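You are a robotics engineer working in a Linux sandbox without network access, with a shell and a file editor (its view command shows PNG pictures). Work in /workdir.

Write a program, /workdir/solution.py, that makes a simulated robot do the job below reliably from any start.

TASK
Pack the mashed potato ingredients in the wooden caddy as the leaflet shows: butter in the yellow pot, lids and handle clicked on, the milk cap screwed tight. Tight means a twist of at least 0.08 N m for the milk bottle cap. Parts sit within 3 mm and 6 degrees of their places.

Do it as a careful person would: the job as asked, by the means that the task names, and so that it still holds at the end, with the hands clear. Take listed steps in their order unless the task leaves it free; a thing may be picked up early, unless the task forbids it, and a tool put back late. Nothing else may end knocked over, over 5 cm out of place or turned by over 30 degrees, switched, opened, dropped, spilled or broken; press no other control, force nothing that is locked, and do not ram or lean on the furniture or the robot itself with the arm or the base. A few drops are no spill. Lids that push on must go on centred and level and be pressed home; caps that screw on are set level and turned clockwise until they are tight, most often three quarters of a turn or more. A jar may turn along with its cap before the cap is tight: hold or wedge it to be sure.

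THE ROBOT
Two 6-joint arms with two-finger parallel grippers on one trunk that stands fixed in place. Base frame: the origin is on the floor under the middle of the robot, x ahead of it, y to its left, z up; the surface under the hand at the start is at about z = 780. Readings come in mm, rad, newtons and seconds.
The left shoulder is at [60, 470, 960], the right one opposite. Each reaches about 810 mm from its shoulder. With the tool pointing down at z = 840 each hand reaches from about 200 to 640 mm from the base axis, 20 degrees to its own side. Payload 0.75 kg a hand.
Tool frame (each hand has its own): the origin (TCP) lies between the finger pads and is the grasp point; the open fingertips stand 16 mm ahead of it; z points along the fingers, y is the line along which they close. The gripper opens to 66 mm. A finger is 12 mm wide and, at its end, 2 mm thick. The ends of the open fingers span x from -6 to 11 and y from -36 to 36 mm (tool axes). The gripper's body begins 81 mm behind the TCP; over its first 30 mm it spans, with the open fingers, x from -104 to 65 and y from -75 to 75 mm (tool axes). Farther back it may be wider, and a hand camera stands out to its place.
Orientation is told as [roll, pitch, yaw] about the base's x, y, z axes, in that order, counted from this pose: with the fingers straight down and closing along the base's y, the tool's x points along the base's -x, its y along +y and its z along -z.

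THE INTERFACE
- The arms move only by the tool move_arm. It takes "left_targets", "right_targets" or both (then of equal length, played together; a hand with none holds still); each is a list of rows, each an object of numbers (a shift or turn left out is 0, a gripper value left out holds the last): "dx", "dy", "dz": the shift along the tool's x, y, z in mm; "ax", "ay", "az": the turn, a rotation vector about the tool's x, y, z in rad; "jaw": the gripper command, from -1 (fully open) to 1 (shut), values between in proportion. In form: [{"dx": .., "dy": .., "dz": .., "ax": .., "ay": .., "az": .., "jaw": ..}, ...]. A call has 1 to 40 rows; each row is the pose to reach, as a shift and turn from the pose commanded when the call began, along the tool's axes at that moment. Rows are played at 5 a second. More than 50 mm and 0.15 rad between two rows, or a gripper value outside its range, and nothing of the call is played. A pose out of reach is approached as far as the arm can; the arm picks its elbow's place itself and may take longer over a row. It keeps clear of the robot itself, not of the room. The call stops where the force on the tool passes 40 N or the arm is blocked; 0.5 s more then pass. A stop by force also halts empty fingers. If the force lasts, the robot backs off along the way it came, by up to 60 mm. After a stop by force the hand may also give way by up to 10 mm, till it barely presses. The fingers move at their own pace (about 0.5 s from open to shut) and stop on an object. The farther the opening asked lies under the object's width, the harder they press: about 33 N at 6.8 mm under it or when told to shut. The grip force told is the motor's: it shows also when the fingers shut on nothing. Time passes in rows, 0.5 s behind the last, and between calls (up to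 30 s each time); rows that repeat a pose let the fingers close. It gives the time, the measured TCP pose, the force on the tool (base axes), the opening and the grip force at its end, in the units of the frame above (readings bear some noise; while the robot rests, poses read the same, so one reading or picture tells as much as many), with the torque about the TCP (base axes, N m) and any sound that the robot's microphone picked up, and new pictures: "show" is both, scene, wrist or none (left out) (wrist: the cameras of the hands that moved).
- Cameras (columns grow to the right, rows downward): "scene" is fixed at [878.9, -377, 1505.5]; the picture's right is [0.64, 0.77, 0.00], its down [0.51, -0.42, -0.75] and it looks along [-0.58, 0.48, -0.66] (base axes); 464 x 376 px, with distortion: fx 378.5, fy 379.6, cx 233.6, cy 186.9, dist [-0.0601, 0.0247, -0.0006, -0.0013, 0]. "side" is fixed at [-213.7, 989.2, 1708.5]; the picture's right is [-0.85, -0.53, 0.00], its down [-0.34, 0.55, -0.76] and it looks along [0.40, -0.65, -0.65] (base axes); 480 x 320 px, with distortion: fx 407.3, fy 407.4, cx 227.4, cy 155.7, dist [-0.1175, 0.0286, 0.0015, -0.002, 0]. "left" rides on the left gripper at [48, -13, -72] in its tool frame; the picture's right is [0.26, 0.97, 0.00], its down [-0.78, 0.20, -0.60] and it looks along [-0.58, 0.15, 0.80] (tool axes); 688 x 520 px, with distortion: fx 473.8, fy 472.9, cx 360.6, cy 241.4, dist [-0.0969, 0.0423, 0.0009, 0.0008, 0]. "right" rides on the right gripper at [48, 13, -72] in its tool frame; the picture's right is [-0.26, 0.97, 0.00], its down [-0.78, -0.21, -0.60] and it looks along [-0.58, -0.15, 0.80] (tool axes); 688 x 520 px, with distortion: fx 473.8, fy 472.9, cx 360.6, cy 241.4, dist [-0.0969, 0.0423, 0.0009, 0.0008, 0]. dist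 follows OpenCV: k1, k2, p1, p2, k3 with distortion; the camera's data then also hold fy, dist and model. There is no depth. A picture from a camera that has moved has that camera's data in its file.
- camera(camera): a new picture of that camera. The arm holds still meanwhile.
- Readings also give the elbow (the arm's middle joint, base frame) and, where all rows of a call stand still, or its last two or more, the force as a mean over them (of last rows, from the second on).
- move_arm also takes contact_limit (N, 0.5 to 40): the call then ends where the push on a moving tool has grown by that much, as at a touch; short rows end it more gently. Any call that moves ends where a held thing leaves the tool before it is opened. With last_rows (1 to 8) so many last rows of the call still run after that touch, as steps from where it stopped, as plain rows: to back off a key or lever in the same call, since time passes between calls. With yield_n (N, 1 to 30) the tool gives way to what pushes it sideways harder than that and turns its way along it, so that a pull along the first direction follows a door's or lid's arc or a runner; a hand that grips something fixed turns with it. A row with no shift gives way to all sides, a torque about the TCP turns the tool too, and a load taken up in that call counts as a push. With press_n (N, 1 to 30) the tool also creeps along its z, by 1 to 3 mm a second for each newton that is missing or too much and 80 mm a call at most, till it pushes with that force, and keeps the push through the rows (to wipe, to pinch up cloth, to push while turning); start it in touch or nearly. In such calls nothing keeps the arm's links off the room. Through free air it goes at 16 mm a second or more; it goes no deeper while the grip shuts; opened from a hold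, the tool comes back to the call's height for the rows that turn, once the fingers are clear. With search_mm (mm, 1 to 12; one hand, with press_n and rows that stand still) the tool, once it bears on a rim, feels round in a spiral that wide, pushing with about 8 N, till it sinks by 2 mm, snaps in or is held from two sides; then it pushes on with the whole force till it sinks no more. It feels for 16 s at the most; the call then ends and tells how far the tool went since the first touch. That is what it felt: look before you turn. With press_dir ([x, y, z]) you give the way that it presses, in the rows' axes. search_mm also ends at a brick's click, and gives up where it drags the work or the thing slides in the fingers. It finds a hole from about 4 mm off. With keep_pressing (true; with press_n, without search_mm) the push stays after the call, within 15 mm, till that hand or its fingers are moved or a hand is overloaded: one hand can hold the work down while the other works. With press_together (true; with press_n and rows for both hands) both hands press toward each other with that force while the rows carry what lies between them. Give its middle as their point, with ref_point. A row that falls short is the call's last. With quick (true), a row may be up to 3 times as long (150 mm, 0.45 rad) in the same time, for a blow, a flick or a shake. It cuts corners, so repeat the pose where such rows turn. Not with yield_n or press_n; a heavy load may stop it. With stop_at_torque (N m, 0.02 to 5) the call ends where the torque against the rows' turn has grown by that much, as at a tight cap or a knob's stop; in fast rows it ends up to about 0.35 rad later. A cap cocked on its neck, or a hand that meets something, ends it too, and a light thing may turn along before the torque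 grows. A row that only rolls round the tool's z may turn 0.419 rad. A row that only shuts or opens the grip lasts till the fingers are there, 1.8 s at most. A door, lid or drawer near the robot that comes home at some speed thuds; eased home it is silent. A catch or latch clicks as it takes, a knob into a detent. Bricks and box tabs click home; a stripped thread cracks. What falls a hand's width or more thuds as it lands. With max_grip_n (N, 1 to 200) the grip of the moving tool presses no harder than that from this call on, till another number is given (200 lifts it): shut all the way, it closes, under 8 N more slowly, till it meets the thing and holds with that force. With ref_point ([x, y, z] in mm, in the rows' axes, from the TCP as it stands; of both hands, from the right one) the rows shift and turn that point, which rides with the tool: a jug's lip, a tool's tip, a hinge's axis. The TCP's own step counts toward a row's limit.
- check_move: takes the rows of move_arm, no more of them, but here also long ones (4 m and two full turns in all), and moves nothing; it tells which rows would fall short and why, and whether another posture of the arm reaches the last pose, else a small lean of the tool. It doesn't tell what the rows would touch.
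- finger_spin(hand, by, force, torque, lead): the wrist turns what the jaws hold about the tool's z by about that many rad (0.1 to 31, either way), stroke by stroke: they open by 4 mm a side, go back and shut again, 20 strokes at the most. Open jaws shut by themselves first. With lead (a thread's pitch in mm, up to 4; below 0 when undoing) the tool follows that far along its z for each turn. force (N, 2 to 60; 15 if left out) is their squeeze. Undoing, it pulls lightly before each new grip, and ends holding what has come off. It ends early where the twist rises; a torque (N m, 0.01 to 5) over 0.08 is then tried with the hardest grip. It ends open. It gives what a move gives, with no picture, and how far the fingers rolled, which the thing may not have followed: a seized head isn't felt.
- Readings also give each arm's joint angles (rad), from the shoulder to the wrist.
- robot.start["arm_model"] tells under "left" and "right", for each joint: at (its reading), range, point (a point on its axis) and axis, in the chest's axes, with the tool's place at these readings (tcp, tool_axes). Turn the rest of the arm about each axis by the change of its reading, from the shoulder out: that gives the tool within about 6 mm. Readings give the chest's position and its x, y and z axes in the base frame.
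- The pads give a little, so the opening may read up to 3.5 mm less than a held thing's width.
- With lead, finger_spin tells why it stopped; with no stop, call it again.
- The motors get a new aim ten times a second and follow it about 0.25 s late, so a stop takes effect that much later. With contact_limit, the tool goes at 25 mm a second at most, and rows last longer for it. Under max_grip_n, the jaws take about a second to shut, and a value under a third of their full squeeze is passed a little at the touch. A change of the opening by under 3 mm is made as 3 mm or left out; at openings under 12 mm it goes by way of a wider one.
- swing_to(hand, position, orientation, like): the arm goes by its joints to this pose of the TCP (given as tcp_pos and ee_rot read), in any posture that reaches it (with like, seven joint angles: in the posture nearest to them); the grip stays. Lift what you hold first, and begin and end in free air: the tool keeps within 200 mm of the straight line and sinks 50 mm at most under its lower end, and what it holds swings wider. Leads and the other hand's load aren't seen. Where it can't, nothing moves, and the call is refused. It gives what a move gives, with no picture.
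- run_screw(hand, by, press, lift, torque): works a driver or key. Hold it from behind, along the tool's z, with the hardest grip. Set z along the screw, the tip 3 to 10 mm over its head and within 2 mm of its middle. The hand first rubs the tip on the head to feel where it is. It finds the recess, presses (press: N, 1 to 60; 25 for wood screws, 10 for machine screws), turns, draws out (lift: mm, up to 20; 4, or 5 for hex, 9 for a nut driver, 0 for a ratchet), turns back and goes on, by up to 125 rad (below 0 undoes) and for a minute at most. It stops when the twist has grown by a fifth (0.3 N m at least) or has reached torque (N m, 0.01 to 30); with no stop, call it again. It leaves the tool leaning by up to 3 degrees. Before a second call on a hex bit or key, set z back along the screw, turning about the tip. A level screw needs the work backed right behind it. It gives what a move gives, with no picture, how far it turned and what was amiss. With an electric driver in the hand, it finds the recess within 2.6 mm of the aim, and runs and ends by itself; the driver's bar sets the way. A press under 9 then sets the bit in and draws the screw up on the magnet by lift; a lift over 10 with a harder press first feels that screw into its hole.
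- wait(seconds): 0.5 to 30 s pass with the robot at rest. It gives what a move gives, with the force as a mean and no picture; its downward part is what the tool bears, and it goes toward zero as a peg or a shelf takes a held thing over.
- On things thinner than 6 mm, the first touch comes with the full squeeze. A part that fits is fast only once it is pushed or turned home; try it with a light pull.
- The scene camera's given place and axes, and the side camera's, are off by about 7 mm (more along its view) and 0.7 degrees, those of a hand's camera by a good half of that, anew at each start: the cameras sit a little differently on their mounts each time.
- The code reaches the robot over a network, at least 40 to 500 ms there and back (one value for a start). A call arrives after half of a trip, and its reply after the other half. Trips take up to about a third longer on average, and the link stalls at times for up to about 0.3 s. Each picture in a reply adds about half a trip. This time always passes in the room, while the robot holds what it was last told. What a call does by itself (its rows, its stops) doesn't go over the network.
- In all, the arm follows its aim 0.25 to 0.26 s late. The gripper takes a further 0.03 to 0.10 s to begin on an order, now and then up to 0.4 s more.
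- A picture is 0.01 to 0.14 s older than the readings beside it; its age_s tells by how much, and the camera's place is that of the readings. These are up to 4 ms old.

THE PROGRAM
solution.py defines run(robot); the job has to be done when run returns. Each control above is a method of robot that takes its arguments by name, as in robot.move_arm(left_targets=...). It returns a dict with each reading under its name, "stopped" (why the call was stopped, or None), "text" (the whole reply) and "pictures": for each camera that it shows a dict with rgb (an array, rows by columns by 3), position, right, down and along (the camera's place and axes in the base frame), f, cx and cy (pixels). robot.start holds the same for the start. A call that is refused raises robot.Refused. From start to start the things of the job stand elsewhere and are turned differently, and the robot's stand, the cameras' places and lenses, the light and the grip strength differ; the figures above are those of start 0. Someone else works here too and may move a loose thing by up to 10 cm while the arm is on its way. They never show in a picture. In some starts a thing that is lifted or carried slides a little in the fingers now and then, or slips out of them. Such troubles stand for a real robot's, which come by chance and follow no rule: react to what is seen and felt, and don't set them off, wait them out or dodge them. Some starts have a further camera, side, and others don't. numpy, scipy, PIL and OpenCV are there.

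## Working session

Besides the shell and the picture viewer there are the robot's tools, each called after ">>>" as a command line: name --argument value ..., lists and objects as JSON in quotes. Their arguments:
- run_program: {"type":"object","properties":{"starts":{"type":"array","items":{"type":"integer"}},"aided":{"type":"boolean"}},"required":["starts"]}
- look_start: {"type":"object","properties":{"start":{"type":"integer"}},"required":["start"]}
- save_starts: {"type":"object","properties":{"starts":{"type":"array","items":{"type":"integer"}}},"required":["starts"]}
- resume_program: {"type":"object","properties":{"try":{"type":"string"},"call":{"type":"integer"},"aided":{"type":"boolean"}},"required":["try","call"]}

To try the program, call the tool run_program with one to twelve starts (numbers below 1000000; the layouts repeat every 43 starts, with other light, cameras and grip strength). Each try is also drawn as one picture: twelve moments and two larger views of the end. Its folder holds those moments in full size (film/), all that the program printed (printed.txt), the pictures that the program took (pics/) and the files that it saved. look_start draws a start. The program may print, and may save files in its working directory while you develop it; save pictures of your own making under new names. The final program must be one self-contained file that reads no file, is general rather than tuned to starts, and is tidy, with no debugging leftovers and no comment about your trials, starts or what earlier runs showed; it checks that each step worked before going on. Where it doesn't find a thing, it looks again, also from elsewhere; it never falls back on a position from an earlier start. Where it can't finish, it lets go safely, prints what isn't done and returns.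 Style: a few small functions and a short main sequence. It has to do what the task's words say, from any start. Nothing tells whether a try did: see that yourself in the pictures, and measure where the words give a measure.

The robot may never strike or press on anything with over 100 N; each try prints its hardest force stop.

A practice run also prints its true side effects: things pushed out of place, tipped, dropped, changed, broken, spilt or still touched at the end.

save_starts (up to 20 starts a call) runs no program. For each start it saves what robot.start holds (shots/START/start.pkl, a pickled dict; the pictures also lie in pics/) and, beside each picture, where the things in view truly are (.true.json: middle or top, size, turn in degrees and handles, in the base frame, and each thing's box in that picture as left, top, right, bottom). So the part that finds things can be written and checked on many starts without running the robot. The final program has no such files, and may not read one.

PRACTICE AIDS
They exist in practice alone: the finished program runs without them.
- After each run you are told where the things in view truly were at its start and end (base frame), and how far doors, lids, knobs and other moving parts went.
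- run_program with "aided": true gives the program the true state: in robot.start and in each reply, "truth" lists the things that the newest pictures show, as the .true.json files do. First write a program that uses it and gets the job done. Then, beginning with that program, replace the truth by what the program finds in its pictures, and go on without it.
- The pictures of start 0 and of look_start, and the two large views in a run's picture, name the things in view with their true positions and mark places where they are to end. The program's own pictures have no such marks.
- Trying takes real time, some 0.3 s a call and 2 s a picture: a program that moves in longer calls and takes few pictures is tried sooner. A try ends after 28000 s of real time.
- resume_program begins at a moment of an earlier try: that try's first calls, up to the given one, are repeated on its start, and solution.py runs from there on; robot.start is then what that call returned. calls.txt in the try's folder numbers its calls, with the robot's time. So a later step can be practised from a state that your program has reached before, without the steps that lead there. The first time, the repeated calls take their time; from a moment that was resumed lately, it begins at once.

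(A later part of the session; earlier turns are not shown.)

```bash
cd /workdir; cat src/a_geom.py src/b_model.py src/c_view.py
```

```text
"""Packs the mash kit into its caddy, in the order of the leaflet.

All places are in the caddy's frame (mm): the origin lies under the caddy's middle on the board's top, x points away
from the robot, y to its left, z up. Each arm learns its own errors from pictures of the caddy and the board.
"""
from collections import namedtuple
from contextlib import suppress
from copy import copy
from functools import cached_property, lru_cache, partial
from itertools import chain, islice, product, takewhile
from operator import itemgetter

import cv2
import numpy as np
from scipy.spatial import ConvexHull
from scipy.spatial.transform import Rotation


# ---------------------------------------------------------------- poses

X, Y, Z = np.eye(3)
first = itemgetter(0)
DOWN = np.diag([-1.0, 1.0, -1.0])


def turn(vector):
    return cv2.Rodrigues(np.asarray(vector, float))[0]


def pose(place=(0, 0, 0), axes=np.eye(3)):
    T = np.eye(4)
    T[:3, :3], T[:3, 3] = axes, place
    return T


def inverse(T):
    return pose(-T[:3, :3].T @ T[:3, 3], T[:3, :3].T)


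def apply(T, points):
    return points @ T[:3, :3].T + T[:3, 3]


def from_twist(x):
    return pose(x[:3], turn(x[3:]))


def to_twist(T):
    return np.concatenate([T[:3, 3], Rotation.from_matrix(T[:3, :3]).as_rotvec()])


def shifted(T, by):
    return pose(T[:3, 3] + by, T[:3, :3])


def between(A, B, share):
    return A @ from_twist(to_twist(inverse(A) @ B) * share)


def strides(A, B, length, angle):
    """How many steps of at most that length and angle lie between two poses."""
    move = to_twist(inverse(A) @ B)
    return max(np.linalg.norm(move[:3]) / length, np.linalg.norm(move[3:]) / angle)


def spins(T, step):
    """The poses that T takes as it turns round its own z in such steps."""
    return T @ np.array([pose(axes=turn(spin * Z)) for spin in np.arange(0, 6.28, step)])


def levelled(T, height):
    """The upright pose nearest to T at that height."""
    return pose([*T[:2, 3], height], turn(np.arctan2(T[1, 0] - T[0, 1], T[0, 0] + T[1, 1]) * Z))


def unit(v):
    return v / (np.linalg.norm(v, axis=-1, keepdims=True) + 1e-12)


def angle_between(a, b):
    return np.arccos(np.clip(unit(a) @ unit(b), -1, 1))


def spread(*deviations):
    return np.diag(np.square(deviations))


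def in_outer_frame(T, covariance):
    """A twist's covariance in the frame T, told in the frame that T is given in."""
    R = T[:3, :3]
    A = np.block([[R, np.cross(T[:3, 3], R.T).T], [np.zeros((3, 3)), R]])
    return A @ covariance @ A.T


def slopes(function, x, steps):
    """The Jacobian of a pose-valued function, as twists in the outer frame."""
    back = inverse(function(x))
    return np.array([to_twist(function(x + d) @ back) / step for d, step in zip(np.diag(steps), steps)]).T


# ---------------------------------------------------------------- shapes

class Solid:
    """A convex body, for hiding and for collisions."""

    def __init__(self, corners):
        self.corners = np.array(corners, float)
        hull = ConvexHull(self.corners)
        self.planes = hull.equations[np.unique(hull.equations.round(4), axis=0, return_index=True)[1]]
        self.facets = self.corners[hull.simplices]

    def moved(self, T):
        solid = copy(self)
        solid.corners, solid.facets, solid.planes = apply(T, self.corners), apply(T, self.facets), self.planes @ inverse(T)
        return solid

    def dots(self, gap):
        """Points on the surface, about that far apart."""
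        found = [self.corners]
        for facet in self.facets:
            n = int(np.linalg.norm(facet - np.roll(facet, 1, axis=0), axis=1).max() / gap) + 1
            found.append(np.array([(i, j, n - i - j) for i in range(n + 1) for j in range(n + 1 - i)]) @ facet / n)
        found = np.vstack(found)
        return found[np.unique(np.round(found / gap), axis=0, return_index=True)[1]]

    def distance(self, points):
        return (points @ self.planes[:, :3].T + self.planes[:, 3]).max(-1)

    def hides(self, eye, points, grown):
        a = self.planes[:, :3] @ eye + self.planes[:, 3] - grown
        b = points @ self.planes[:, :3].T + self.planes[:, 3] - grown
        t = a / (a - b + 1e-12)
        enter = np.where((a > 0) & (b < 0), t, 0).max(1)
        leave = np.where((a < 0) & (b > 0), t, 1).min(1)
        return (enter < leave) & ~((a > 0) & (b > 0)).any(1)


class Shape:
    """Solids, edge samples (point, direction) and the cones whose outlines show as edges."""

    def __init__(self, solids=(), lines=(), cones=()):
        self.solids, self.lines, self.cones = list(solids), list(lines), list(cones)

    def __add__(self, other):
        return Shape(self.solids + other.solids, self.lines + other.lines, self.cones + other.cones)

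    def moved(self, T):
        return Shape([solid.moved(T) for solid in self.solids],
                     [np.c_[apply(T, rows[:, :3]), rows[:, 3:] @ T[:3, :3].T] for rows in self.lines],
                     [(T @ own, *sizes) for own, *sizes in self.cones])

    def edges(self, eye):
        found = list(self.lines)
        for T, r0, z0, r1, z1 in self.cones:
            x, y, z = apply(inverse(T), eye)
            cosine = (r0 + (r1 - r0) / (z1 - z0) * (z - z0)) / max(np.hypot(x, y), 1e-6)
            for side in (1, -1) if abs(cosine) < 1 else ():
                angle = np.arctan2(y, x) + side * np.arccos(cosine)
                out = np.array([np.cos(angle), np.sin(angle), 0])
                found.append(line(apply(T, r0 * out + z0 * Z), apply(T, r1 * out + z1 * Z), 3))
        return np.vstack(found)

    def hides(self, eye, points, grown=-0.4):
        hidden = np.zeros(len(points), bool)
        for solid in self.solids:
            hidden |= solid.hides(eye, points, grown)
        return hidden

    def clearance(self, points, enough):
        """The least distance to the points, or `enough` if it is more."""
        for solid in self.solids:
            near = ((points > solid.corners.min(0) - enough) & (points < solid.corners.max(0) + enough)).all(1)
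            enough = solid.distance(points[near]).min(initial=enough)
        return enough

    def dots(self, gap):
        return np.vstack([solid.dots(gap) for solid in self.solids])


def clearance(points, bodies, enough=15.0):
    """The least distance between points and (shape, pose) pairs, or `enough` if it is more."""
    for shape, T in bodies:
        own = apply(T, np.vstack([solid.corners for solid in shape.solids]))
        near = ((points > own.min(0) - enough) & (points < own.max(0) + enough)).all(1)
        if near.any():
            enough = shape.clearance(apply(inverse(T), points[near]), enough)
    return enough


def line(a, b, gap):
    a, b = np.array(a, float), np.array(b, float)
    n = max(int(np.linalg.norm(b - a) / gap), 1)
    return np.c_[a + np.outer((np.arange(n) + 0.5) / n, b - a), np.tile(unit(b - a), (n, 1))]


def circle(radius, z, n, T=np.eye(4)):
    angle = np.arange(n) * 2 * np.pi / n
    out = np.c_[np.cos(angle), np.sin(angle), np.zeros(n)]
    return np.c_[apply(T, radius * out + z * Z), np.cross(Z, out) @ T[:3, :3].T]


def corners(xs, ys, zs):
    return np.array([[x, y, z] for x in xs for y in ys for z in zs], float)


def frame(xs, ys, z, gap):
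    ring = corners(xs, ys, [z])[[0, 1, 3, 2]]
    return [line(a, b, gap) for a, b in zip(ring, np.roll(ring, 1, axis=0))]


def block(xs, ys, zs):
    return Shape([Solid(corners(xs, ys, zs))])


def box(xs, ys, zs, gap=3):
    uprights = [line(c, [c[0], c[1], zs[1]], gap) for c in corners(xs, ys, zs[:1])]
    return block(xs, ys, zs) + Shape(lines=frame(xs, ys, zs[0], gap) + frame(xs, ys, zs[1], gap) + uprights)


def prism(outline, ys):
    """A solid from an outline of (x, z) pairs."""
    return Shape([Solid([[x, y, z] for x, z in outline for y in ys])])


def turned(profile, rims, T=np.eye(4)):
    """A body of revolution from (radius, height) pairs; rims are the circles that show as edges."""
    shape = Shape(lines=[circle(r, z, int(10 + 1.4 * r), T) for r, z in rims])
    for (r0, z0), (r1, z1) in zip(profile, profile[1:]):
        if z1 > z0:
            ends = np.vstack([circle(r0, z0, 16, T), circle(r1, z1, 16, T)])[:, :3]
            shape += Shape([Solid(ends)], cones=[(T, r0, z0, r1, z1)])
    return shape


# ---------------------------------------------------------------- the kit and the gripper

BOARD_X, BOARD_Y, TABLE = (-115.2, 175.2), (-420, 420), -12
WALL_TOP, FLOOR, SOCKET_Y, POST_X = 32.8, 6, 125.4, 145
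DIVIDER_XS, DIVIDER_Y = (142.5, 97.5, 52.5), -280
OPEN, PAD, TIP = 66.0, np.array([3.6, 0, 10]), np.array([3.6, 0, 16])


def caddy_shape():
    outer, inner = ((-79.2, 79.2), (-116.3, 116.3)), ((-71.3, 71.3), (-108.4, 108.4))
    shape = Shape(lines=frame(*outer, WALL_TOP, 5) + frame(*inner, WALL_TOP, 6) + frame(*outer, 0.4, 7))
    shape.lines += [line(c, c + WALL_TOP * Z, 5) for c in corners(*outer, [0])]
    shape.lines += [circle(15.9, 15, 20, pose([-36.5, y, 0])) for y in (-57, -91.3)]
    shape += block(*outer, (0, FLOOR))
    for side in (1, -1):
        shape += block((side * inner[0][1], side * outer[0][1]), outer[1], (0, WALL_TOP))
        shape += block(outer[0], (side * inner[1][1], side * outer[1][1]), (0, WALL_TOP))
        shape += turned([(9.6, 0), (9.6, 33.2)], [(9.6, 33.2)], pose([0, side * SOCKET_Y, 0]))
    return shape


def board_shape():
    shape = block(BOARD_X, BOARD_Y, (TABLE, -1.9)) + Shape(lines=frame(BOARD_X, BOARD_Y, -1.9, 8))
    for side in (1, -1):
        shape += turned([(10.9, 0), (10.9, 27)], [(10.9, 27), (10.9, 0.3)], pose([POST_X, side * SOCKET_Y, 0]))
    return shape


def room_shape():
    """What else the hands must keep clear of: the tops, the dividers' holders and the things behind the board."""
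    shape = block(BOARD_X, BOARD_Y, (TABLE, 0)) + block((-900, 900), (-900, 900), (-200, TABLE))
    for x, y in product(DIVIDER_XS, (-55, 55)):
        shape += block((x - 10, x + 10), (DIVIDER_Y + y - 8, DIVIDER_Y + y + 8), (0, 13))
    shape += prism([(190, TABLE), (350, 250), (500, 250), (500, TABLE)], (10, 450))
    return shape + block((235, 600), (-430, 10), (TABLE, 150)) + block((205, 600), (-750, -425), (TABLE, 120))


@lru_cache(maxsize=None)
def finger_shape(gap):
    """Both fingers in the tool's frame."""
    blade = [[8.5, 0, 15.9], [-1.2, 0, 15.9], [8.5, 2.2, 15.9], [-1.2, 2.2, 15.9], [-23.4, 6.1, -45],
             [17, 19.4, -25], [17, 4, -25], [-30, 8, -64], [21, 35, -64], [-30, 35, -64]]
    knuckle = [[x, y, z] for y in (4, 24) for x, z in ((16, -33), (22, -40), (25, -50), (24, -80), (-30, -80))]
    shape = Shape()
    for side in (1, -1):
        own = [(np.array(points) + gap / 2 * Y) * [1, side, 1] for points in (blade, knuckle)]
        outline = [line(own[0][a], own[0][b], 2) for a, b in ((1, 4), (2, 5), (0, 1))]
        shape += Shape([Solid(points) for points in own], outline)
    return shape


@lru_cache(maxsize=None)
def finger_dots(gap):
    return finger_shape(gap).dots(6)


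PALM = (block((-35, 35), (-80, 80), (-116, -77)) + block((42, 74), (-28, 28), (-96, -61))
        + prism([(-119, -116), (-106, -88), (-35, -106), (-35, -140), (-66, -148)], (-29, 29))
        + block((-40, 40), (-40, 40), (-225, -116)))
FOREARM = block((-45, 45), (-45, 45), (-330, 0))
PALM_DOTS, FOREARM_DOTS = PALM.dots(13), FOREARM.dots(30)
CADDY, BOARD, ROOM = caddy_shape(), board_shape(), room_shape()
SCENE = CADDY + BOARD
POT_WALL = sum((block((21.6, 25), (-6.7, 6.7), (0, 55.8)).moved(T) for T in spins(np.eye(4), np.pi / 6)), Shape())


class Part:
    """A loose thing. Its frame has the origin in the middle of its foot; pose is None while it is not found."""

    squeeze, seat, spin_steps, depth, opening = 200, None, (np.pi / 12, np.pi / 12), 38, 7
    leans = [(0, np.eye(4))]  # how the closing fingers may turn it, with a cost for each

    def __init__(self, name, kind, shape, side, place, hold):
        self.name, self.kind, self.shape, self.side, self.place = name, kind, shape, side, place
        self.hold, self.width = hold
        self.pose, self.packed, self.missed, self.dots = None, False, [], shape.dots(6)
        self.height = self.dots[:, 2].max()

    @property
    def goal(self):
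        return self.seat.pose @ self.place

    @property
    def body(self):
        return self.shape, self.pose

    def seated(self, T):
        """Whether the part at T would rest on or in its seat."""
        miss = (T - self.goal)[:3, 3]
        return np.hypot(*miss[:2]) < 20 and miss[2] < 8

    def lose(self, place):
        """Notes that the part is no longer at the place where it was last known to be."""
        self.missed.append(place[:3, 3])
        self.pose, self.packed = None, False

    def grips(self):
        """Pairs of a cost and a pose of the tool in the part's frame."""
        return [(0, grip_pose(self.hold * Z, 0, tilt)) for tilt in TILTS]


class Round(Part):
    """A turned part; paint gives colours by stretches of its profile, as (radius, height, radius, height, colour)."""

    def __init__(self, name, kind, colour, side, place, seat=None, squeeze=200):
        profile, rims, paint, hold = ROUND_KINDS[kind]
        self.depth = {"lid": 10, "cap": 12, "top": 8}.get(kind, 38)
        super().__init__(name, kind, turned(profile, rims), side, pose(place), (hold, 2 * profile[0][0]))
        self.profile, self.rims, self.seat, self.squeeze = profile, rims, seat, squeeze
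        self.paint = [(*stretch[:4], stretch[4] or colour) for stretch in paint]


class Cube(Round):
    """The butter: sought like a round part, fitted and gripped by its faces."""

    spin_steps, opening = (np.pi / 2, np.pi / 12), 3
    leans = [(3 * abs(spin), pose(axes=turn(spin * Z))) for spin in (0, 0.2, -0.2, 0.4, -0.4)]

    def __init__(self, name, seat):
        super().__init__(name, "cube", "butter", 1, (0, 0, 16), seat, squeeze=4)
        self.shape, self.width = box((-12.2, 12.2), (-12.2, 12.2), (0.3, 24.7)), 25


class Divider(Part):
    """A slotted plate that runs along its own x; it starts in its holder."""

    spin_steps = np.pi, np.pi
    leans = [(16 * lean, pose(8 * Z, turn(-lean * X)) @ pose(-8 * Z)) for lean in (0, 0.06, 0.11, 0.15, 0.19)]

    def __init__(self, name, half, slots, start_x, place):
        ends = [-half] + [slot + side * 3.25 for slot in slots for side in (-1, 1)] + [half]
        bridge, shape = (0.2, 19) if slots[0] else (19, 37.8), Shape()
        for k, xs in enumerate(zip(ends, ends[1:])):
            shape += box(xs, (-2.5, 2.5), bridge if k % 2 else (0.2, 37.8), 4)
        super().__init__(name, "divider", shape, -1, place, (29, 5))
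        self.half, self.slots, self.depth = half, slots, 26 if slots[0] else 38
        self.pose = pose([start_x, DIVIDER_Y, 0], turn(np.pi / 2 * Z))

    def grips(self):
        spots = [x for x in range(-80, 81, 10) if abs(x) < self.half - 15 and min(abs(x - np.array(self.slots))) > 12]
        return [((x / 60) ** 2, grip_pose([x, 0, self.hold], 0, tilt)) for x in spots for tilt in TILTS]


class Handle(Part):
    """The bow of steel tube; it runs along its own x and starts in its posts."""

    spin_steps = np.pi, np.pi

    def __init__(self):
        bar = pose([0, 0, 140], turn(np.pi / 2 * Y))
        shape = turned([(9.4, -47), (9.4, 47)], [(9.4, -47), (9.4, 47)], bar)
        for side in (1, -1):
            shape += turned([(3.8, 2), (3.8, 118)], [], pose([side * SOCKET_Y, 0, 0]))
            shape += turned(sorted([(3.8, side * 50), (3.8, side * 105)]), [], bar)
            shape += Shape([Solid(corners([side * 103], (-4, 4), (136, 144)).tolist()
                                  + corners([side * 121, side * 129], (-4, 4), (116, 136)).tolist())])
        across = turn(np.pi / 2 * Z)
        super().__init__("handle", "handle", shape, -1, pose([0, 0, 8], across), (140, 19.4))
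        self.pose, self.depth, self.half = pose([POST_X, 0, 0], across), 23, SOCKET_Y

    def grips(self):
        return [(0, grip_pose(self.hold * Z, roll, tilt) @ pose(5 * Z)) for tilt in TILTS[::2] for roll in TILTS[::2]]


TILTS = np.radians(np.arange(-70, 71, 5))
ROUND_KINDS = {
    "pot": ([(25, 0), (25, 54), (23.5, 55.8)], [(24.8, 0.5), (25, 28.1), (25, 44.6), (25.1, 54.1), (21.6, 55.8)],
            [(25, 3, 25, 25, "white"), (25, 31, 25, 42, None), (25, 33, 25, 40, None), (25, 47, 25, 53, "white")], 44),
    "lid": ([(27.9, 0), (27.9, 11.2)], [(27.9, 0), (27.8, 11.2)], [(28, 3, 28, 9, None), (24, 12, 8, 12, None)], 8),
    "cube": ([(14, 0), (14, 25)], [(14, 0), (14, 25)], [(13, 5, 13, 20, None), (9, 25, 3, 25, None)], 22.5),
    "bottle": ([(24.2, 0), (24.2, 60), (21.6, 67.5), (19, 72), (12.8, 76), (12.8, 91)],
               [(24.2, 2.1), (24.2, 32.7), (24.2, 55.4), (12.7, 91)],
               [(24, 6, 24, 28, "white"), (24, 36, 24, 52, None), (23, 62, 16, 74, "white"), (9, 91, 3, 91, "white")], 50),
    "cap": ([(17.4, 0), (17.4, 13.7)], [(17, 0), (17.4, 13.7)], [(17, 3, 17, 11, None), (14, 14, 4, 14, None)], 9),
    "shaker": ([(14, 0), (14, 56.3), (11.6, 56.3), (11.6, 61), (9.8, 63.2)], [(14, 1.1), (14, 56.3), (9.7, 63.2)],
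               [(14, 5, 14, 25, None), (14, 30, 14, 52, None), (8, 63, 3, 63, None)], 45),
    "top": ([(14.3, 0), (14.3, 11), (12.2, 13.2)], [(14.3, 0.5), (14.3, 11), (11.8, 13.2)], [(11, 13, 4, 13, None)], 8),
}


def grip_pose(point, roll, tilt):
    """The tool's pose with its pads on a point, closing along y; a tilt above zero lowers the camera's side."""
    return pose(point, turn(roll * X) @ turn(-tilt * Y) @ DOWN) @ pose(-PAD)


def kit():
    """The caddy, then the parts in the order of the leaflet."""
    caddy = Part("caddy", "caddy", CADDY, 0, None, (0, 0))
    caddy.pose, caddy.packed = np.eye(4), True
    dividers = [Divider("long divider", 108, [-37, 37], DIVIDER_XS[0], pose([0, 0, FLOOR], turn(np.pi / 2 * Z))),
                Divider("left short divider", 71, [0], DIVIDER_XS[2], pose([0, 37, FLOOR])),
                Divider("right short divider", 71, [0], DIVIDER_XS[1], pose([0, -37, FLOOR]))]
    cells = {"yellow": (37, 0), "green": (-37, 0), "blue": (37, 74), "purple": (-37, 74)}
    pots = {colour: Round(colour + " pot", "pot", colour, 1, (*cell, FLOOR)) for colour, cell in cells.items()}
    lids = [Round(colour + " lid", "lid", colour, 1, (0, 0, 48), pot) for colour, pot in pots.items()]
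    bottle = Round("milk bottle", "bottle", "red", -1, (37, -74, FLOOR))
    shakers = [Round("salt", "shaker", "white", -1, (-36.7, -57, FLOOR)),
               Round("pepper", "shaker", "dark", -1, (-36.7, -91.2, FLOOR))]
    tops = [Round(shaker.name + " top", "top", "steel", -1, (0, 0, 56.3), shaker) for shaker in shakers]
    parts = [*dividers, *pots.values(), Cube("butter", pots["yellow"]), *lids, bottle,
             Round("milk cap", "cap", "red", -1, (0, 0, 80), bottle), *shakers, *tops, Handle()]
    for part in parts:
        part.seat = part.seat or caddy
    return [caddy, *parts]


# ---------------------------------------------------------------- pictures

WOOD = np.array([0.16, -0.33, 5.1])
COLOURS = {  # log(red / green), log(blue / green) and log(green), less those of the board: middle and spread
    "green": ((-0.72, -0.36, -0.3), (0.22, 0.16, 0.8)), "blue": ((-0.66, 0.74, -0.5), (0.2, 0.2, 0.8)),
    "purple": ((0.2, 0.86, -0.8), (0.13, 0.2, 0.8)), "yellow": ((0.05, -1.15, 0), (0.12, 0.42, 0.8)),
    "red": ((0.88, 0.02, -1), (0.22, 0.16, 0.8)), "white": ((-0.12, 0.25, 0.15), (0.08, 0.14, 0.5)),
    "dark": ((-0.1, 0.25, -1.1), (0.1, 0.14, 0.4)), "butter": ((-0.1, -0.13, 0.3), (0.055, 0.13, 0.3)),
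    "steel": ((-0.14, 0.3, -0.4), (0.09, 0.14, 0.8)),
}


class View:
    """One picture of a hand's camera, with the camera's pose and the fingers that stand in front of it."""

    def __init__(self, picture, mount, gap):
        self.rgb = picture["rgb"]
        self.size = np.array(self.rgb.shape[1::-1])
        self.focal = np.array([picture["f"], picture.get("fy", picture["f"])])
        self.centre = np.array([picture["cx"], picture["cy"]])
        self.lens = np.array(picture.get("dist", np.zeros(5)))
        self.pose, self.mount, self.gap = np.eye(4), mount, gap
        self.fingers = finger_shape(gap)
        self.covers, self.wood, self.mask, self.maps = [], WOOD, 1, {}
        logs = np.log(cv2.GaussianBlur(self.rgb.astype(np.float32), (0, 0), 0.7) + 30)
        grey = logs.mean(2, keepdims=True)
        self.layers = np.dstack([0.6 * grey, 2 * (logs - grey)])
        logs = np.log(cv2.pyrDown(self.rgb.astype(np.float32)) + 8)
        self.tints = np.dstack([logs[..., ::2] - logs[..., 1:2], logs[..., 1]])

    def pixels(self, points):
        """Where points in the camera's frame fall in the picture."""
        x = points[..., :2] / np.maximum(points[..., 2:], 1e-3)
        r2 = np.minimum((x * x).sum(-1, keepdims=True), 4)
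        k1, k2, p1, p2 = self.lens[:4]
        skew = 2 * (x[..., :1] * p2 + x[..., 1:] * p1)
        return (x * (1 + k1 * r2 + k2 * r2 * r2 + skew) + r2 * [p2, p1]) * self.focal + self.centre

    def frames(self, points):
        uv = self.pixels(points)
        return (points[..., 2] > 15) & ((uv > 4) & (uv < self.size - 5)).all(-1)

    def sees(self, points, bodies):
        """Which points lie in the picture, hidden neither by the fingers nor by the (shape, pose) pairs."""
        seen = self.frames(apply(inverse(self.pose), points))
        for shape, T, grown in [(self.fingers, self.pose @ inverse(self.mount), 0.7)] + [(*b, -0.4) for b in bodies]:
            back = inverse(T)
            seen[seen] = ~shape.hides(apply(back, self.pose[:3, 3]), apply(back, points[seen]), grown)
        return seen

    def shown(self, shape, T, bodies):
        """The edge samples of a shape that are to be seen."""
        edges = shape.edges(apply(inverse(T), self.pose[:3, 3]))
        return edges[self.sees(apply(T, edges[:, :3]), [(shape, T), *bodies])]

    def cells(self, points):
        """Rows and columns, in the maps of half size, of points in the camera's frame."""
        uv = np.clip(self.pixels(points) / 2 + 0.5, 0, self.size / 2 - 1).astype(int)
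        return uv[..., 1], uv[..., 0]

    def sample(self, layer, points):
        return layer[self.cells(points)] * self.frames(points)

    def clear(self, bodies=()):
        """A map of half size: 0 where the fingers or the (shape, pose) pairs are, else 1."""
        mask = np.ones(self.tints.shape[:2], np.uint8)
        for shape, T in [(self.fingers, self.pose @ inverse(self.mount)), *bodies]:
            for solid in shape.solids:
                points = apply(inverse(self.pose) @ T, solid.dots(15) if shape is self.fingers else solid.corners)
                points = points[points[:, 2] > np.maximum(np.hypot(*points[:, :2].T) / 2, 5)]
                if len(points) > 2:
                    cv2.fillConvexPoly(mask, cv2.convexHull((self.pixels(points) / 2).astype(np.int32)), 0)
        return cv2.erode(mask, np.ones((3, 3), np.uint8))

    @cached_property
    def edge_maps(self):
        """Maps of half size that tell, for eight directions, whether an edge that runs that way is near."""
        dx, dy = (cv2.Sobel(self.layers, -1, k, 1 - k, scale=0.25) for k in (1, 0))
        whole, maps = np.linalg.norm(np.dstack([dx, dy]), axis=2), []
        for angle in np.arange(8) * np.pi / 8:
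            slope = np.linalg.norm(dy * np.float32(np.cos(angle)) - dx * np.float32(np.sin(angle)), axis=2)
            strong = np.clip(slope / 0.06 - 0.25, 0, 1) * (slope > 0.9 * whole)
            maps.append(cv2.pyrDown(cv2.dilate(cv2.blur(strong, (2, 2)), np.ones((5, 5), np.uint8))))
        return np.array(maps)

    def evidence(self, colour, points, tangents):
        """How much the picture has of a colour, or of an "edge" along the tangents, at points; and which it shows."""
        cells = self.cells(points)
        seen = self.frames(points) * self.mask[cells]
        if colour == "edge":
            along = tangents[..., :2] * points[..., 2:] - points[..., :2] * tangents[..., 2:]
            ways = np.round(np.arctan2(along[..., 1], along[..., 0]) * 8 / np.pi).astype(int) % 8
            return self.edge_maps[(ways, *cells)], seen
        if colour not in self.maps:
            middle, width = COLOURS[colour]
            self.maps[colour] = np.exp(-0.5 * (((self.tints - self.wood - middle) / width) ** 2).sum(2))
        return self.maps[colour][cells], seen

    def balance(self, bodies):
        """Takes the board's colour as the measure for all others, if enough of it shows."""
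        spots = corners(range(-105, 170, 15), [y for y in range(-410, 411, 15) if abs(y) > 140], [0])
        spots = spots[self.sees(spots, bodies)]
        tints = self.tints[self.cells(apply(inverse(self.pose), spots))]
        tints = tints[(np.abs(tints - WOOD) < (0.2, 0.22, 0.7)).all(1)]
        if len(tints) > 40:
            self.wood = np.median(tints, axis=0)

    def outline(self, T, edges):
        """Pixels and normals of edge samples whose frame is T, seen from the camera."""
        points = apply(T, edges[:, :3])
        uv = self.pixels(points)
        along = unit(self.pixels(points + 0.1 * edges[:, 3:] @ T[:3, :3].T) - uv)
        return uv, along[:, ::-1] * [1, -1]

    def steps(self, uv, normals, reach):
        """The five strongest steps of colour along each normal: their offsets and strengths."""
        offsets = np.arange(-reach - 2, reach + 3)
        profile = 0
        for aside in range(-2, 3):
            at = (uv[:, None] + offsets[:, None] * normals[:, None] + aside * normals[:, None, ::-1] * [1, -1])
            profile += cv2.remap(self.layers, at.astype(np.float32), None, cv2.INTER_LINEAR,
                                 borderMode=cv2.BORDER_REPLICATE) / 5
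        slope = np.linalg.norm(profile[:, 2:] - profile[:, :-2], axis=2)
        a, b, c = slope[:, :-2], slope[:, 1:-1], slope[:, 2:]
        peaks = np.where((b >= a) & (b > c), b, 0)
        exact = offsets[2:-2] + np.clip(0.5 * (a - c) / np.minimum(a - 2 * b + c, -1e-6), -0.5, 0.5)
        best = np.argsort(-peaks, axis=1)[:, :5]
        return np.take_along_axis(exact, best, 1), np.take_along_axis(peaks, best, 1)


class Match:
    """The edges of a shape that one view shows, with the steps of colour near them."""

    def __init__(self, view, shape, T, bodies, width, hidden=True):
        edges = view.shown(shape, T, bodies) if hidden else np.vstack(shape.lines)
        edges = edges[view.frames(apply(inverse(view.pose) @ T, edges[:, :3]))]
        self.view, self.points = view, edges[:, :3]
        if len(edges):
            self.uv, self.normals = view.outline(inverse(view.pose) @ T, edges)
            self.offsets, self.strengths = view.steps(self.uv, self.normals, int(2 + 1.8 * width))

    def misses(self, T):
        """The Jacobian for a twist in the shape's frame, and the ways (pixels) to the steps with their weights."""
        own = inverse(self.view.pose) @ T
        points = apply(own, self.points)
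        uv = self.view.pixels(points)
        gradient = np.stack([((self.view.pixels(points + 0.01 * axis) - uv) * self.normals).sum(1) * 100
                             for axis in own[:3, :3].T], axis=1)
        misses = self.offsets - ((uv - self.uv) * self.normals).sum(1, keepdims=True)
        return np.c_[gradient, np.cross(self.points, gradient)], misses, np.minimum(self.strengths / 0.1, 1) ** 2


def descend(J, misses, weights, twists, middle, prior, width):
    """One step of a robust fit from each twist: the new twists, the old ones' merits and what the edges tell."""
    misses = misses - (twists @ J.T)[..., None]
    merits = weights * np.exp(-0.5 * (misses / width) ** 2)
    misses, merits = np.take_along_axis(misses, merits.argmax(2)[..., None], 2)[..., 0], merits.max(2)
    weighted = J.T * (merits / (width ** 2 + 2 * misses ** 2))[:, None]
    pull = weighted @ misses[..., None] + prior @ (middle - twists)[..., None]
    return twists + np.linalg.solve(weighted @ J + prior, pull)[..., 0], merits.mean(1), weighted @ J


class Fit:
    """The pose near a guess at which a shape's edges best lie on those of the views; widths are in pixels."""

    def __init__(self, shape, guess, doubt, views, bodies=(), widths=(4, 2, 1), start=None, hidden=True, tries=0):
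        self.pose, prior = guess if start is None else start, np.linalg.inv(doubt)
        self.count, self.quality, self.knowledge = 0, 0.0, np.zeros((6, 6))
        for k, width in enumerate(widths):
            matches = [Match(view, shape, self.pose, list(bodies) + view.covers, width, hidden) for view in views]
            matches = [match for match in matches if len(match.points)]
            if not matches:
                break
            rows = list(map(np.concatenate, zip(*(match.misses(self.pose) for match in matches))))
            twists, narrowing = np.zeros((1, 6)), [width] * 4
            if tries and k == 0:
                twists = np.random.default_rng(0).multivariate_normal(twists[0], doubt, tries)
                narrowing = np.geomspace(max(width / 3, 2), widths[-1], 8)
            for near in narrowing:
                twists, merits, told = descend(*rows, twists, to_twist(inverse(self.pose) @ guess), prior, near)
            best = np.argmax(merits - 0.003 * ((twists @ prior) * twists).sum(1))
            self.pose = self.pose @ from_twist(twists[best])
            self.count, self.quality, self.knowledge = len(rows[0]), merits[best], told[best]
        self.doubt = np.linalg.inv(self.knowledge + prior)


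class Search(Fit):
    """A fit from many starts, up to about a centimetre off the guess."""

    def __init__(self, shape, guess, doubt, views, bodies):
        scale = views[0].focal[0] / np.linalg.norm((guess - views[0].pose)[:3, 3])
        widths = np.maximum(scale * np.array([6, 1.5, 0.9, 0.55]), 1)
        super().__init__(shape, guess, doubt, views, bodies, widths, tries=100)
        self.found = self.quality > 0.5 and self.count > 15
```

```bash
cd /workdir; cat src/d_arm.py src/e_find.py
```

```text
# ---------------------------------------------------------------- the arms

CADDY_GUESS = np.array([420.0, 0, 792])
SLACK = np.array([2.0, 20.0, 6.0, 2.5, 3.0, 4.0]) / 1000
STIFFNESS = np.array([350, 190, 450, 50, 120, 20])
ERROR_SIZES = np.array([40, 40, 8, 0.012, 0.012, 0.08, 0.04, 0.04, 0.06, 0.06, 0.07, 1, 1, 1.5, 0.004, 0.004])
VIEW_NOISE = spread(0.4, 0.4, 0.5, 0.0015, 0.0015, 0.001)


class Trouble(Exception):
    """A step did not work out."""


def jaw(gap):
    return {} if gap is None else {"jaw": float(np.clip(1 - 2 * gap / OPEN, -1, 1))}


class Arm:
    """An arm in terms of its read joint angles, and the errors that lead from these to its true pose."""

    def __init__(self, robot, hand):
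        self.robot, self.hand, self.side = robot, hand, 1 if hand == "left" else -1
        model = robot.start["arm_model"][hand]
        points = np.array(model["point"] + [model["tcp"]])[[1, 3, 5, 7]]
        self.shoulder = points[0] + robot.start["chest position"]
        self.lengths = np.linalg.norm(np.diff(points, axis=0), axis=1)
        self.base, self.errors, self.error_doubt = pose(self.shoulder - CADDY_GUESS), np.zeros(16), spread(*ERROR_SIZES)
        self.sightings, self.lag, self.held, self.grasp = [], np.zeros(6), None, np.eye(4)
        self.joints, self.other, self.heard = None, None, ""
        self.home = self.solve(pose([200, 0, 150], DOWN))
        self.read(robot.start)
        picture = robot.start["pictures"][hand]
        axes = Rotation.from_matrix(np.array([picture[key] for key in ("right", "down", "along")]).T).as_matrix()
        self.mount = inverse(self.tool) @ pose(picture["position"] - CADDY_GUESS, axes)
        self.view = View(picture, self.mount, self.gap)

    def read(self, reply):
        axes = Rotation.from_euler("xyz", reply[self.hand + "_ee_rot"]).as_matrix() @ DOWN
        joints = self.solve(pose(reply[self.hand + "_tcp_pos"] - self.shoulder, axes))
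        if self.joints is not None:
            self.lag = self.lag - (joints - self.joints)
        self.joints, self.gap, self.reply = joints, reply[self.hand + "_finger_gap"], reply
        self.heard += reply.get("heard") or ""

    def call(self, rows, **options):
        try:
            reply = self.robot.move_arm(**{self.hand + "_targets": rows}, **options)
        except self.robot.Refused as refusal:
            raise Trouble(refusal) from None
        self.read(reply)
        self.other.read(reply)
        return reply

    # kinematics

    def chain(self, q):
        """The tool's pose from the shoulder, for joint angles counted from the arm standing straight up."""
        swivel = turn(q[0] * Z)
        upper, fore = swivel @ turn(q[1] * Y), swivel @ turn((q[1] + q[2]) * Y)
        tool = fore @ turn(q[3] * Z) @ turn(q[4] * Y) @ turn(q[5] * Z)
        return pose(self.lengths @ [upper[:, 2], fore[:, 2], tool[:, 2]], tool)

    def solve(self, T):
        a, b, c = self.lengths
        wrist = T[:3, 3] - c * T[:3, 2]
        elbow = np.arccos(np.clip((wrist @ wrist - a * a - b * b) / (2 * a * b), -1, 1))
        swivel = np.arctan2(wrist[1], wrist[0])
        lean = np.arctan2(np.hypot(*wrist[:2]), wrist[2]) - np.arctan2(b * np.sin(elbow), a + b * np.cos(elbow))
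        R = (turn(swivel * Z) @ turn((lean + elbow) * Y)).T @ T[:3, :3]
        return np.array([swivel, lean, elbow, np.arctan2(R[1, 2], R[0, 2]), np.arccos(np.clip(R[2, 2], -1, 1)),
                         np.arctan2(R[2, 1], -R[2, 0])])

    def true(self, q, errors=None):
        e = self.errors if errors is None else errors
        return self.base @ pose(e[:3], turn([e[3], e[4], 0])) @ self.chain(q + e[5:11]) @ from_twist([*e[11:], 0])

    def angles(self, T):
        """The readings at which the tool truly is at T."""
        e = self.errors
        root = self.base @ pose(e[:3], turn([e[3], e[4], 0]))
        return self.solve(inverse(root) @ T @ inverse(from_twist([*e[11:], 0]))) - e[5:11]

    @property
    def tool(self):
        return self.true(self.joints)

    def forearm(self, q):
        wrist = self.true(q) @ pose(-self.lengths[2] * Z)
        return wrist @ pose(axes=(turn(q[3] * Z) @ turn(q[4] * Y) @ turn(q[5] * Z)).T)

    @property
    def bodies(self):
        return [(PALM + finger_shape(round(self.gap)), self.tool), (FOREARM, self.forearm(self.joints))]

    def dots(self, q):
        """Points on the forearm, the hand and what it holds."""
        own = [PALM_DOTS, finger_dots(round(self.gap))] + ([apply(self.grasp, self.held.dots)] if self.held else [])
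        return np.vstack([apply(self.true(q), np.vstack(own)), apply(self.forearm(q), FOREARM_DOTS)])

    def room(self, q):
        """How far (rad) a posture lies inside the joints' ranges and away from the stretched arm and wrist."""
        elbow = min(q[2], q[2] + self.errors[7])
        return min(elbow - 0.3, 2.8 - q[2], 1.38 - q[1], 2.2 - abs(q[0]), 1.5 - abs(q[3]), q[4] - 0.3,
                   2.15 - q[4], 2.95 - abs(q[5]))

    # calibration

    def learn(self, camera, knowledge):
        """Takes in where the camera truly is and fits the arm's errors to all such sightings."""
        weight = knowledge @ np.linalg.inv(np.eye(6) + in_outer_frame(camera, VIEW_NOISE) @ knowledge)
        self.sightings.append((self.joints, inverse(camera @ inverse(self.mount)), weight))
        for _ in range(3 if len(self.sightings) < 5 else 1):
            normal = np.diag(ERROR_SIZES ** -2.0)
            pull = -normal @ self.errors
            for q, back, weight in self.sightings:
                J = slopes(lambda e: self.true(q, e), self.errors, ERROR_SIZES / 1000)
                miss = to_twist(self.true(q) @ back)
                weighted = J.T @ weight / (1 + (len(self.sightings) > 4) * (miss @ weight @ miss) / 30)
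                normal, pull = normal + weighted @ J, pull - weighted @ miss
            self.errors, self.error_doubt = self.errors + np.linalg.solve(normal, pull), np.linalg.inv(normal)

    def camera_doubt(self):
        J = slopes(lambda e: self.true(self.joints, e), self.errors, ERROR_SIZES / 1000)
        return J @ self.error_doubt @ J.T + in_outer_frame(self.tool @ self.mount, VIEW_NOISE)

    def snap(self):
        view = View(self.call([{}], show="wrist")["pictures"][self.hand], self.mount, self.gap)
        view.pose, view.wood, self.view = self.tool @ self.mount, self.view.wood, view
        return view

    # motion

    def aims(self, path, force=np.zeros(3)):
        """The motors' aims for a path: each joint leads by its friction's slack and by its give under a rising force."""
        last, way, aims = self.joints, np.zeros(6), []
        for k, q in enumerate(path):
            pads = np.array([apply(self.true(q + change), PAD) for change in np.eye(7, 6) / 1000])
            q = q + (pads[:6] - pads[6]) @ force * min(k / 4, 1) / STIFFNESS
            way, last = np.clip(way + (q - last) / (SLACK if force.any() else 0.001), -1, 1), q
            aims.append(q + way * SLACK)
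        return aims

    def drive(self, aims, gap=None):
        """Leads the motors' aim through these postures, in steps that the robot accepts."""
        last, twists = self.chain(self.joints + self.lag), []
        back = inverse(last)
        for T in map(self.chain, aims):
            n = int(strides(last, T, 48, 0.14)) + 1
            twists += [to_twist(back @ between(last, T, (k + 1) / n)).tolist() for k in range(n)]
            last = T
        self.lag = aims[-1] - self.joints
        reply = self.call([dict(zip(("dx", "dy", "dz", "ax", "ay", "az"), twist), **jaw(gap)) for twist in twists])
        if reply["stopped"]:
            self.lag = np.zeros(6)
            raise Trouble(f"the {self.hand} hand was stopped: {reply['stopped']}")
        return reply

    def play(self, path, gap=None):
        """Plays postures as rows; the joints end in the middle of their slack."""
        aims = self.aims(path)
        self.drive(aims + [aims[-1], aims[-1], path[-1]], gap)
        self.lag = np.clip(self.lag * (np.abs(aims[-1] - path[-1]) < 0.9 * SLACK), -SLACK, SLACK)

    def follow(self, path, gap=None):
        for k in range(0, len(path), 24):
            self.play(path[k:k + 24], gap)

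    def bear(self, path, force):
        """Follows a path while pushing with a force, and lets up; gives the twist about the tool's z at the path's end."""
        reply = self.drive(self.aims([path[0]] * 4 + path, np.array(force)))
        self.drive([path[-1]] * 2)
        return -self.chain(self.joints)[:3, 2] @ reply[self.hand + "_torque"]

    def press(self, forces):
        """Presses straight down with one force after another; tells whether the last part gripped has snapped home."""
        for force in takewhile(lambda force: "snap" not in self.heard, forces):
            self.bear([self.joints] * 3, -force * Z)
            print('    press', force, self.heard)  # dev
        return "snap" in self.heard

    def arc(self, start, goal, pace=1.0):
        """A smooth way through joint space."""
        poses = [self.chain(start + share * (goal - start)) for share in np.linspace(0, 1, 9)]
        worst = max(strides(A, B, 36, 0.11) for A, B in zip(poses, poses[1:]))
        t = np.linspace(0, 1, int(8 * 1.3 * worst / pace) + 3)[1:]
        eased = t - 0.3 * np.sin(2 * np.pi * t) / (2 * np.pi)
        return [start + share * (goal - start) for share in eased]

    def straight(self, T, step):
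        """A straight way for the tool, in rows of so many mm."""
        n = int(strides(self.tool, T, step, step / 300)) + 1
        return [self.angles(between(self.tool, T, (k + 1) / n)) for k in range(n)]

    def reach(self, T, step=6, gap=None):
        self.follow(self.straight(T, step), gap)

    def trim(self, T, tolerance, lever=30, tries=5):
        """Corrects the tool's pose till it is that near to T sideways, a lever's length from the tool too."""
        for _ in range(tries):
            miss = to_twist(inverse(pose(T[:3, 3])) @ self.tool @ inverse(pose(axes=T[:3, :3])))
            if np.hypot(*miss[:2]) + lever * abs(miss[5]) < tolerance and abs(miss[2]) < 2:
                return
            self.play([self.angles(shifted(T, np.clip(miss[2], -1.5, 1.5) * Z))])

    def set_jaws(self, gap, **options):
        self.call([jaw(gap)] * 3, **options)


# ---------------------------------------------------------------- finding the caddy

def climb(scores, start, doubt, rounds=7, tries=150, seed=0):
    """The pose near start that scores best, by sampling ever more narrowly from a Gaussian."""
    random, root = np.random.default_rng(seed), np.linalg.cholesky(doubt)
    middle, width = np.zeros(6), np.full(6, 1.3)
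    for _ in range(rounds):
        draws = middle + width * random.normal(size=(tries, 6))
        costs = 0.002 * (draws ** 2).sum(1) - scores(start @ np.array([from_twist(root @ z) for z in draws]))
        elite = draws[np.argsort(costs)[:tries // 8]]
        middle, width = elite.mean(0), 0.7 * elite.std(0) + 0.3 * width
    return start @ from_twist(root @ middle)


def caddy_scores(view, poses):
    """How well each pose of the caddy puts red-brown inside its outline and pale wood around it."""
    clear = view.clear()
    red = (np.clip(view.tints[..., 0], 0.2, 0.6) - 0.4) * 5 * clear
    pale = np.clip(-6 * view.tints[..., 1], 0, 1) * np.maximum(-red, 0) - np.maximum(red, 0)
    inner = np.vstack(frame((-76, 76), (-113, 113), WALL_TOP, 10) + frame((-45, 45), (-80, 80), WALL_TOP, 16))[:, :3]
    outer = np.vstack(frame((-86, 86), (-123, 123), 0, 10) + frame((-84, 84), (-121, 121), WALL_TOP, 10))[:, :3]
    body, scores = block((-81, 81), (-118, 118), (-1, WALL_TOP + 1)), []
    for T in inverse(view.pose) @ poses:
        around = outer[~body.hides(inverse(T)[:3, 3], outer)]
        scores.append(view.sample(red, apply(T, inner)).mean() + view.sample(pale, apply(T, around)).mean())
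    return np.array(scores) / 2


def fit_mount(arm, views):
    """Finds how the camera sits on the hand from the fingers in its pictures."""
    for view in views:
        view.pose = arm.mount
    shape, doubt = finger_shape(views[0].gap), in_outer_frame(arm.mount, spread(2.5, 2.5, 5, 0.008, 0.008, 0.008))
    starts = [pose(arm.mount[:3, :3] @ c) for c in corners((-3, 0, 3), (-3, 0, 3), (0,))]
    fits = [Fit(shape, T, doubt, views, widths=(14, 8, 4, 2, 1, 1), hidden=False) for T in starts]
    best = max(fits, key=lambda fit: fit.quality)
    arm.mount = inverse(best.pose) @ arm.mount
    for view in views:
        view.mount, view.pose = arm.mount, arm.tool @ arm.mount
    arm.mq = best.quality  # dev
    return best.quality > 0.4


def locate(arm, view, bodies, tries=1):
    """Corrects the view's pose by the edges of the caddy and board, and lets the arm learn from it."""
    doubt = arm.camera_doubt()
    fits = [Fit(SCENE, np.eye(4), doubt, [view], bodies, (3, 2, 1))]
    if np.trace(in_outer_frame(inverse(pose(view.pose[:3, 3] + 300 * view.pose[:3, 2])), doubt)[:3, :3]) > 12:
        for seed in range(tries):
            start = climb(partial(caddy_scores, view), np.eye(4), doubt, seed=seed)
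            fits.append(Fit(SCENE, np.eye(4), doubt, [view], bodies, (10, 8, 6, 4, 3, 2, 1, 1), start))
    fit = max(fits, key=lambda fit: fit.quality)
    view.quality = fit.quality, fit.count, [round(f.quality, 2) for f in fits]  # dev
    if fit.quality < 0.56 or fit.count < 40:
        return False
    view.pose = inverse(fit.pose) @ view.pose
    arm.learn(view.pose, fit.knowledge)
    return True


def search_caddy(view):
    """The caddy's rough pose in the frame of the view's pose."""
    poses = np.array([pose([x, y, 0], turn(yaw * Z))
                      for x, y, yaw in product(range(-208, 209, 16), range(-256, 257, 16), (-0.2, 0, 0.2))])
    best = poses[caddy_scores(view, poses).argmax()]
    return climb(partial(caddy_scores, view), best, spread(8, 8, 3, 1e-4, 1e-4, 0.1), 4, 80)


def camera_pose(arm, target, distance, heading, dip):
    """The tool's pose at which the camera looks at target from that far, along a heading and so far below level."""
    along = turn(heading * Z) @ turn(dip * Y) @ X
    right = turn(heading * Z) @ Y
    camera = pose(target - distance * along, np.array([right, np.cross(along, right), along]).T)
    return camera @ pose(axes=turn(-0.13 * X)) @ inverse(arm.mount)


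# ---------------------------------------------------------------- finding the parts

def marks(part):
    """Samples of a round part that faces the camera with its x: rows of point, normal and tangent, by colour."""
    found = {"edge": []}
    for r0, z0, r1, z1, colour in part.paint:
        angles = np.arange(0, 6, np.pi / 3) if z0 == z1 else np.linspace(-0.9, 0.9, 4)
        for (r, z), angle in product(((r0, z0), (r1, z1)), angles):
            out = turn(angle * Z) @ X
            found.setdefault(colour, []).append([r * out + z * Z, unit((z1 - z0) * out + (r0 - r1) * Z), 0 * Z])
    for (r, z), angle in product(part.rims, np.arange(0, 6, np.pi / 6)):
        out, end = turn(angle * Z) @ X, float(z > part.height - 1) - float(z < 3)
        found["edge"].append([r * out + z * Z, out + end * Z, np.cross(Z, out)])
    radius, top = part.profile[1]
    for z, side in product(np.arange(6, top, 10), (1, -1)):
        found["edge"].append([[0, side * radius, z], X, Z])
    return {colour: np.array(rows, float) for colour, rows in found.items()}


def part_scores(part, views, poses):
    """How well the colours and edges in the views bear out each pose of a round part, from 0 to 1."""
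    samples = marks(part)
    sums = {colour: np.zeros((2, len(poses))) for colour in samples}
    for view in views:
        own = (inverse(view.pose) @ poses).astype(np.float32)
        chosen = view.frames(own[:, :3, 3] + own[:, :3, 2] * part.height / 2)
        feet, axes = own[chosen, :3, 3], own[chosen, :3, 2]
        across = unit(np.cross(feet, axes))
        R = np.stack([np.cross(across, axes), across, axes], axis=1)
        for colour, rows in samples.items():
            points, normals, tangents = (rows[:, k].astype(np.float32) @ R for k in range(3))
            points += feet[:, None]
            facing = (unit(points) * normals).sum(-1) < (0.25 * (colour == "edge") - 0.1)
            values, seen = view.evidence(colour, points, tangents)
            sums[colour][:, chosen] += (values * seen * facing).sum(1), (seen * facing).sum(1)
    means = [total / (count + 0.3 * len(samples[colour])) for colour, (total, count) in sums.items()]
    return np.sqrt(means[0] * np.prod(means[1:], axis=0) ** (1 / len(means[1:])))


def ground(points):
    """The height of what lies under the points."""
    x, y = points[..., 0], points[..., 1]
    on_board = (x > BOARD_X[0]) & (x < BOARD_X[1]) & (np.abs(y) < BOARD_Y[1])
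    return np.where((np.abs(x) < 72) & (np.abs(y) < 109), FLOOR, np.where(on_board, 0, TABLE))


def rests(part, ys, lying):
    """Poses in which a round part can rest between two values of y: upright or astride the board's edge, or lying."""
    radius, found = part.profile[0][0], []

    def add(axes, feet):
        poses = np.tile(pose(axes=axes), (len(feet), 1, 1))
        poses[:, :3, 3] = feet
        found.append(poses[(feet[:, 1] > min(ys)) & (feet[:, 1] < max(ys))])

    step = 7 if lying else 4
    spots = np.dstack(np.meshgrid(np.arange(-170, 200, step), np.arange(min(ys), max(ys), step), 0)).reshape(-1, 3)
    spots = spots + np.outer(ground(spots), Z)
    if lying:
        for heading in np.arange(0, 6.2, np.pi / 9):
            axes = turn(heading * Z) @ turn(np.pi / 2 * Y)
            add(axes, spots + radius * Z - axes[:, 2] * part.height / 2)
        return np.vstack(found)
    add(np.eye(3), spots)
    for edge, over in product(frame(BOARD_X, BOARD_Y, 0, 4), np.arange(-0.1 * radius, radius, 3)):
        along = edge[0, 3:]
        axes = turn(np.arcsin(min(-TABLE / (radius + over), 0.7)) * along)
        add(axes, edge[:, :3] + over * axes @ np.cross(along, Z))
    return np.vstack(found)


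def rest_doubt(T, sideways):
    """How far a resting part's pose may lie from a guess."""
    if T[2, 2] > 0.995:
        return spread(sideways, sideways, 0.6, 0.006, 0.006, 0.3)
    return spread(sideways, sideways, sideways, 0.1, 0.1, 0.01)


def refit(part, guess, views, bodies, sideways):
    """The best fit of a part's edges near a guess."""
    widths = (6, 4, 2, 1) if sideways > 2 else (3, 2, 1)
    spins = np.arange(0, 1.5, 0.26) if isinstance(part, Cube) else [0]
    fits = [Fit(part.shape, guess @ pose(axes=turn(spin * Z)), rest_doubt(guess, sideways), views, bodies, widths)
            for spin in spins]
    return max(fits, key=lambda fit: fit.quality)


def best_rest(part, views, bodies, ys, lying):
    """The score and pose of the best place for a part in the views."""
    poses = rests(part, ys, lying)
    scores = np.concatenate([part_scores(part, views, poses[k:k + 8000]) for k in range(0, len(poses), 8000)])
    middles, found = poses[:, :3, 3] + poses[:, :3, 2] * part.height / 2, []
    for _ in range(20):
        k = scores.argmax()
        if clearance(apply(poses[k], part.dots), bodies) > -4:
            T = climb(partial(part_scores, part, views), poses[k], rest_doubt(poses[k], 2), 3, 64)
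            fit = refit(part, T, views, bodies, 2)
            misses = sum(np.linalg.norm(place - fit.pose[:3, 3]) < 12 for place in part.missed)
            found.append((np.sqrt(part_scores(part, views, fit.pose[None])[0] * fit.quality) - 0.06 * misses, fit.pose))
        scores[(np.linalg.norm(middles - middles[k], axis=1) < 15) & (poses[:, :3, 2] @ poses[k, :3, 2] > 0.97)] = 0
        if len(found) == 4:
            break
    return max(found, key=first, default=(0, None))
```

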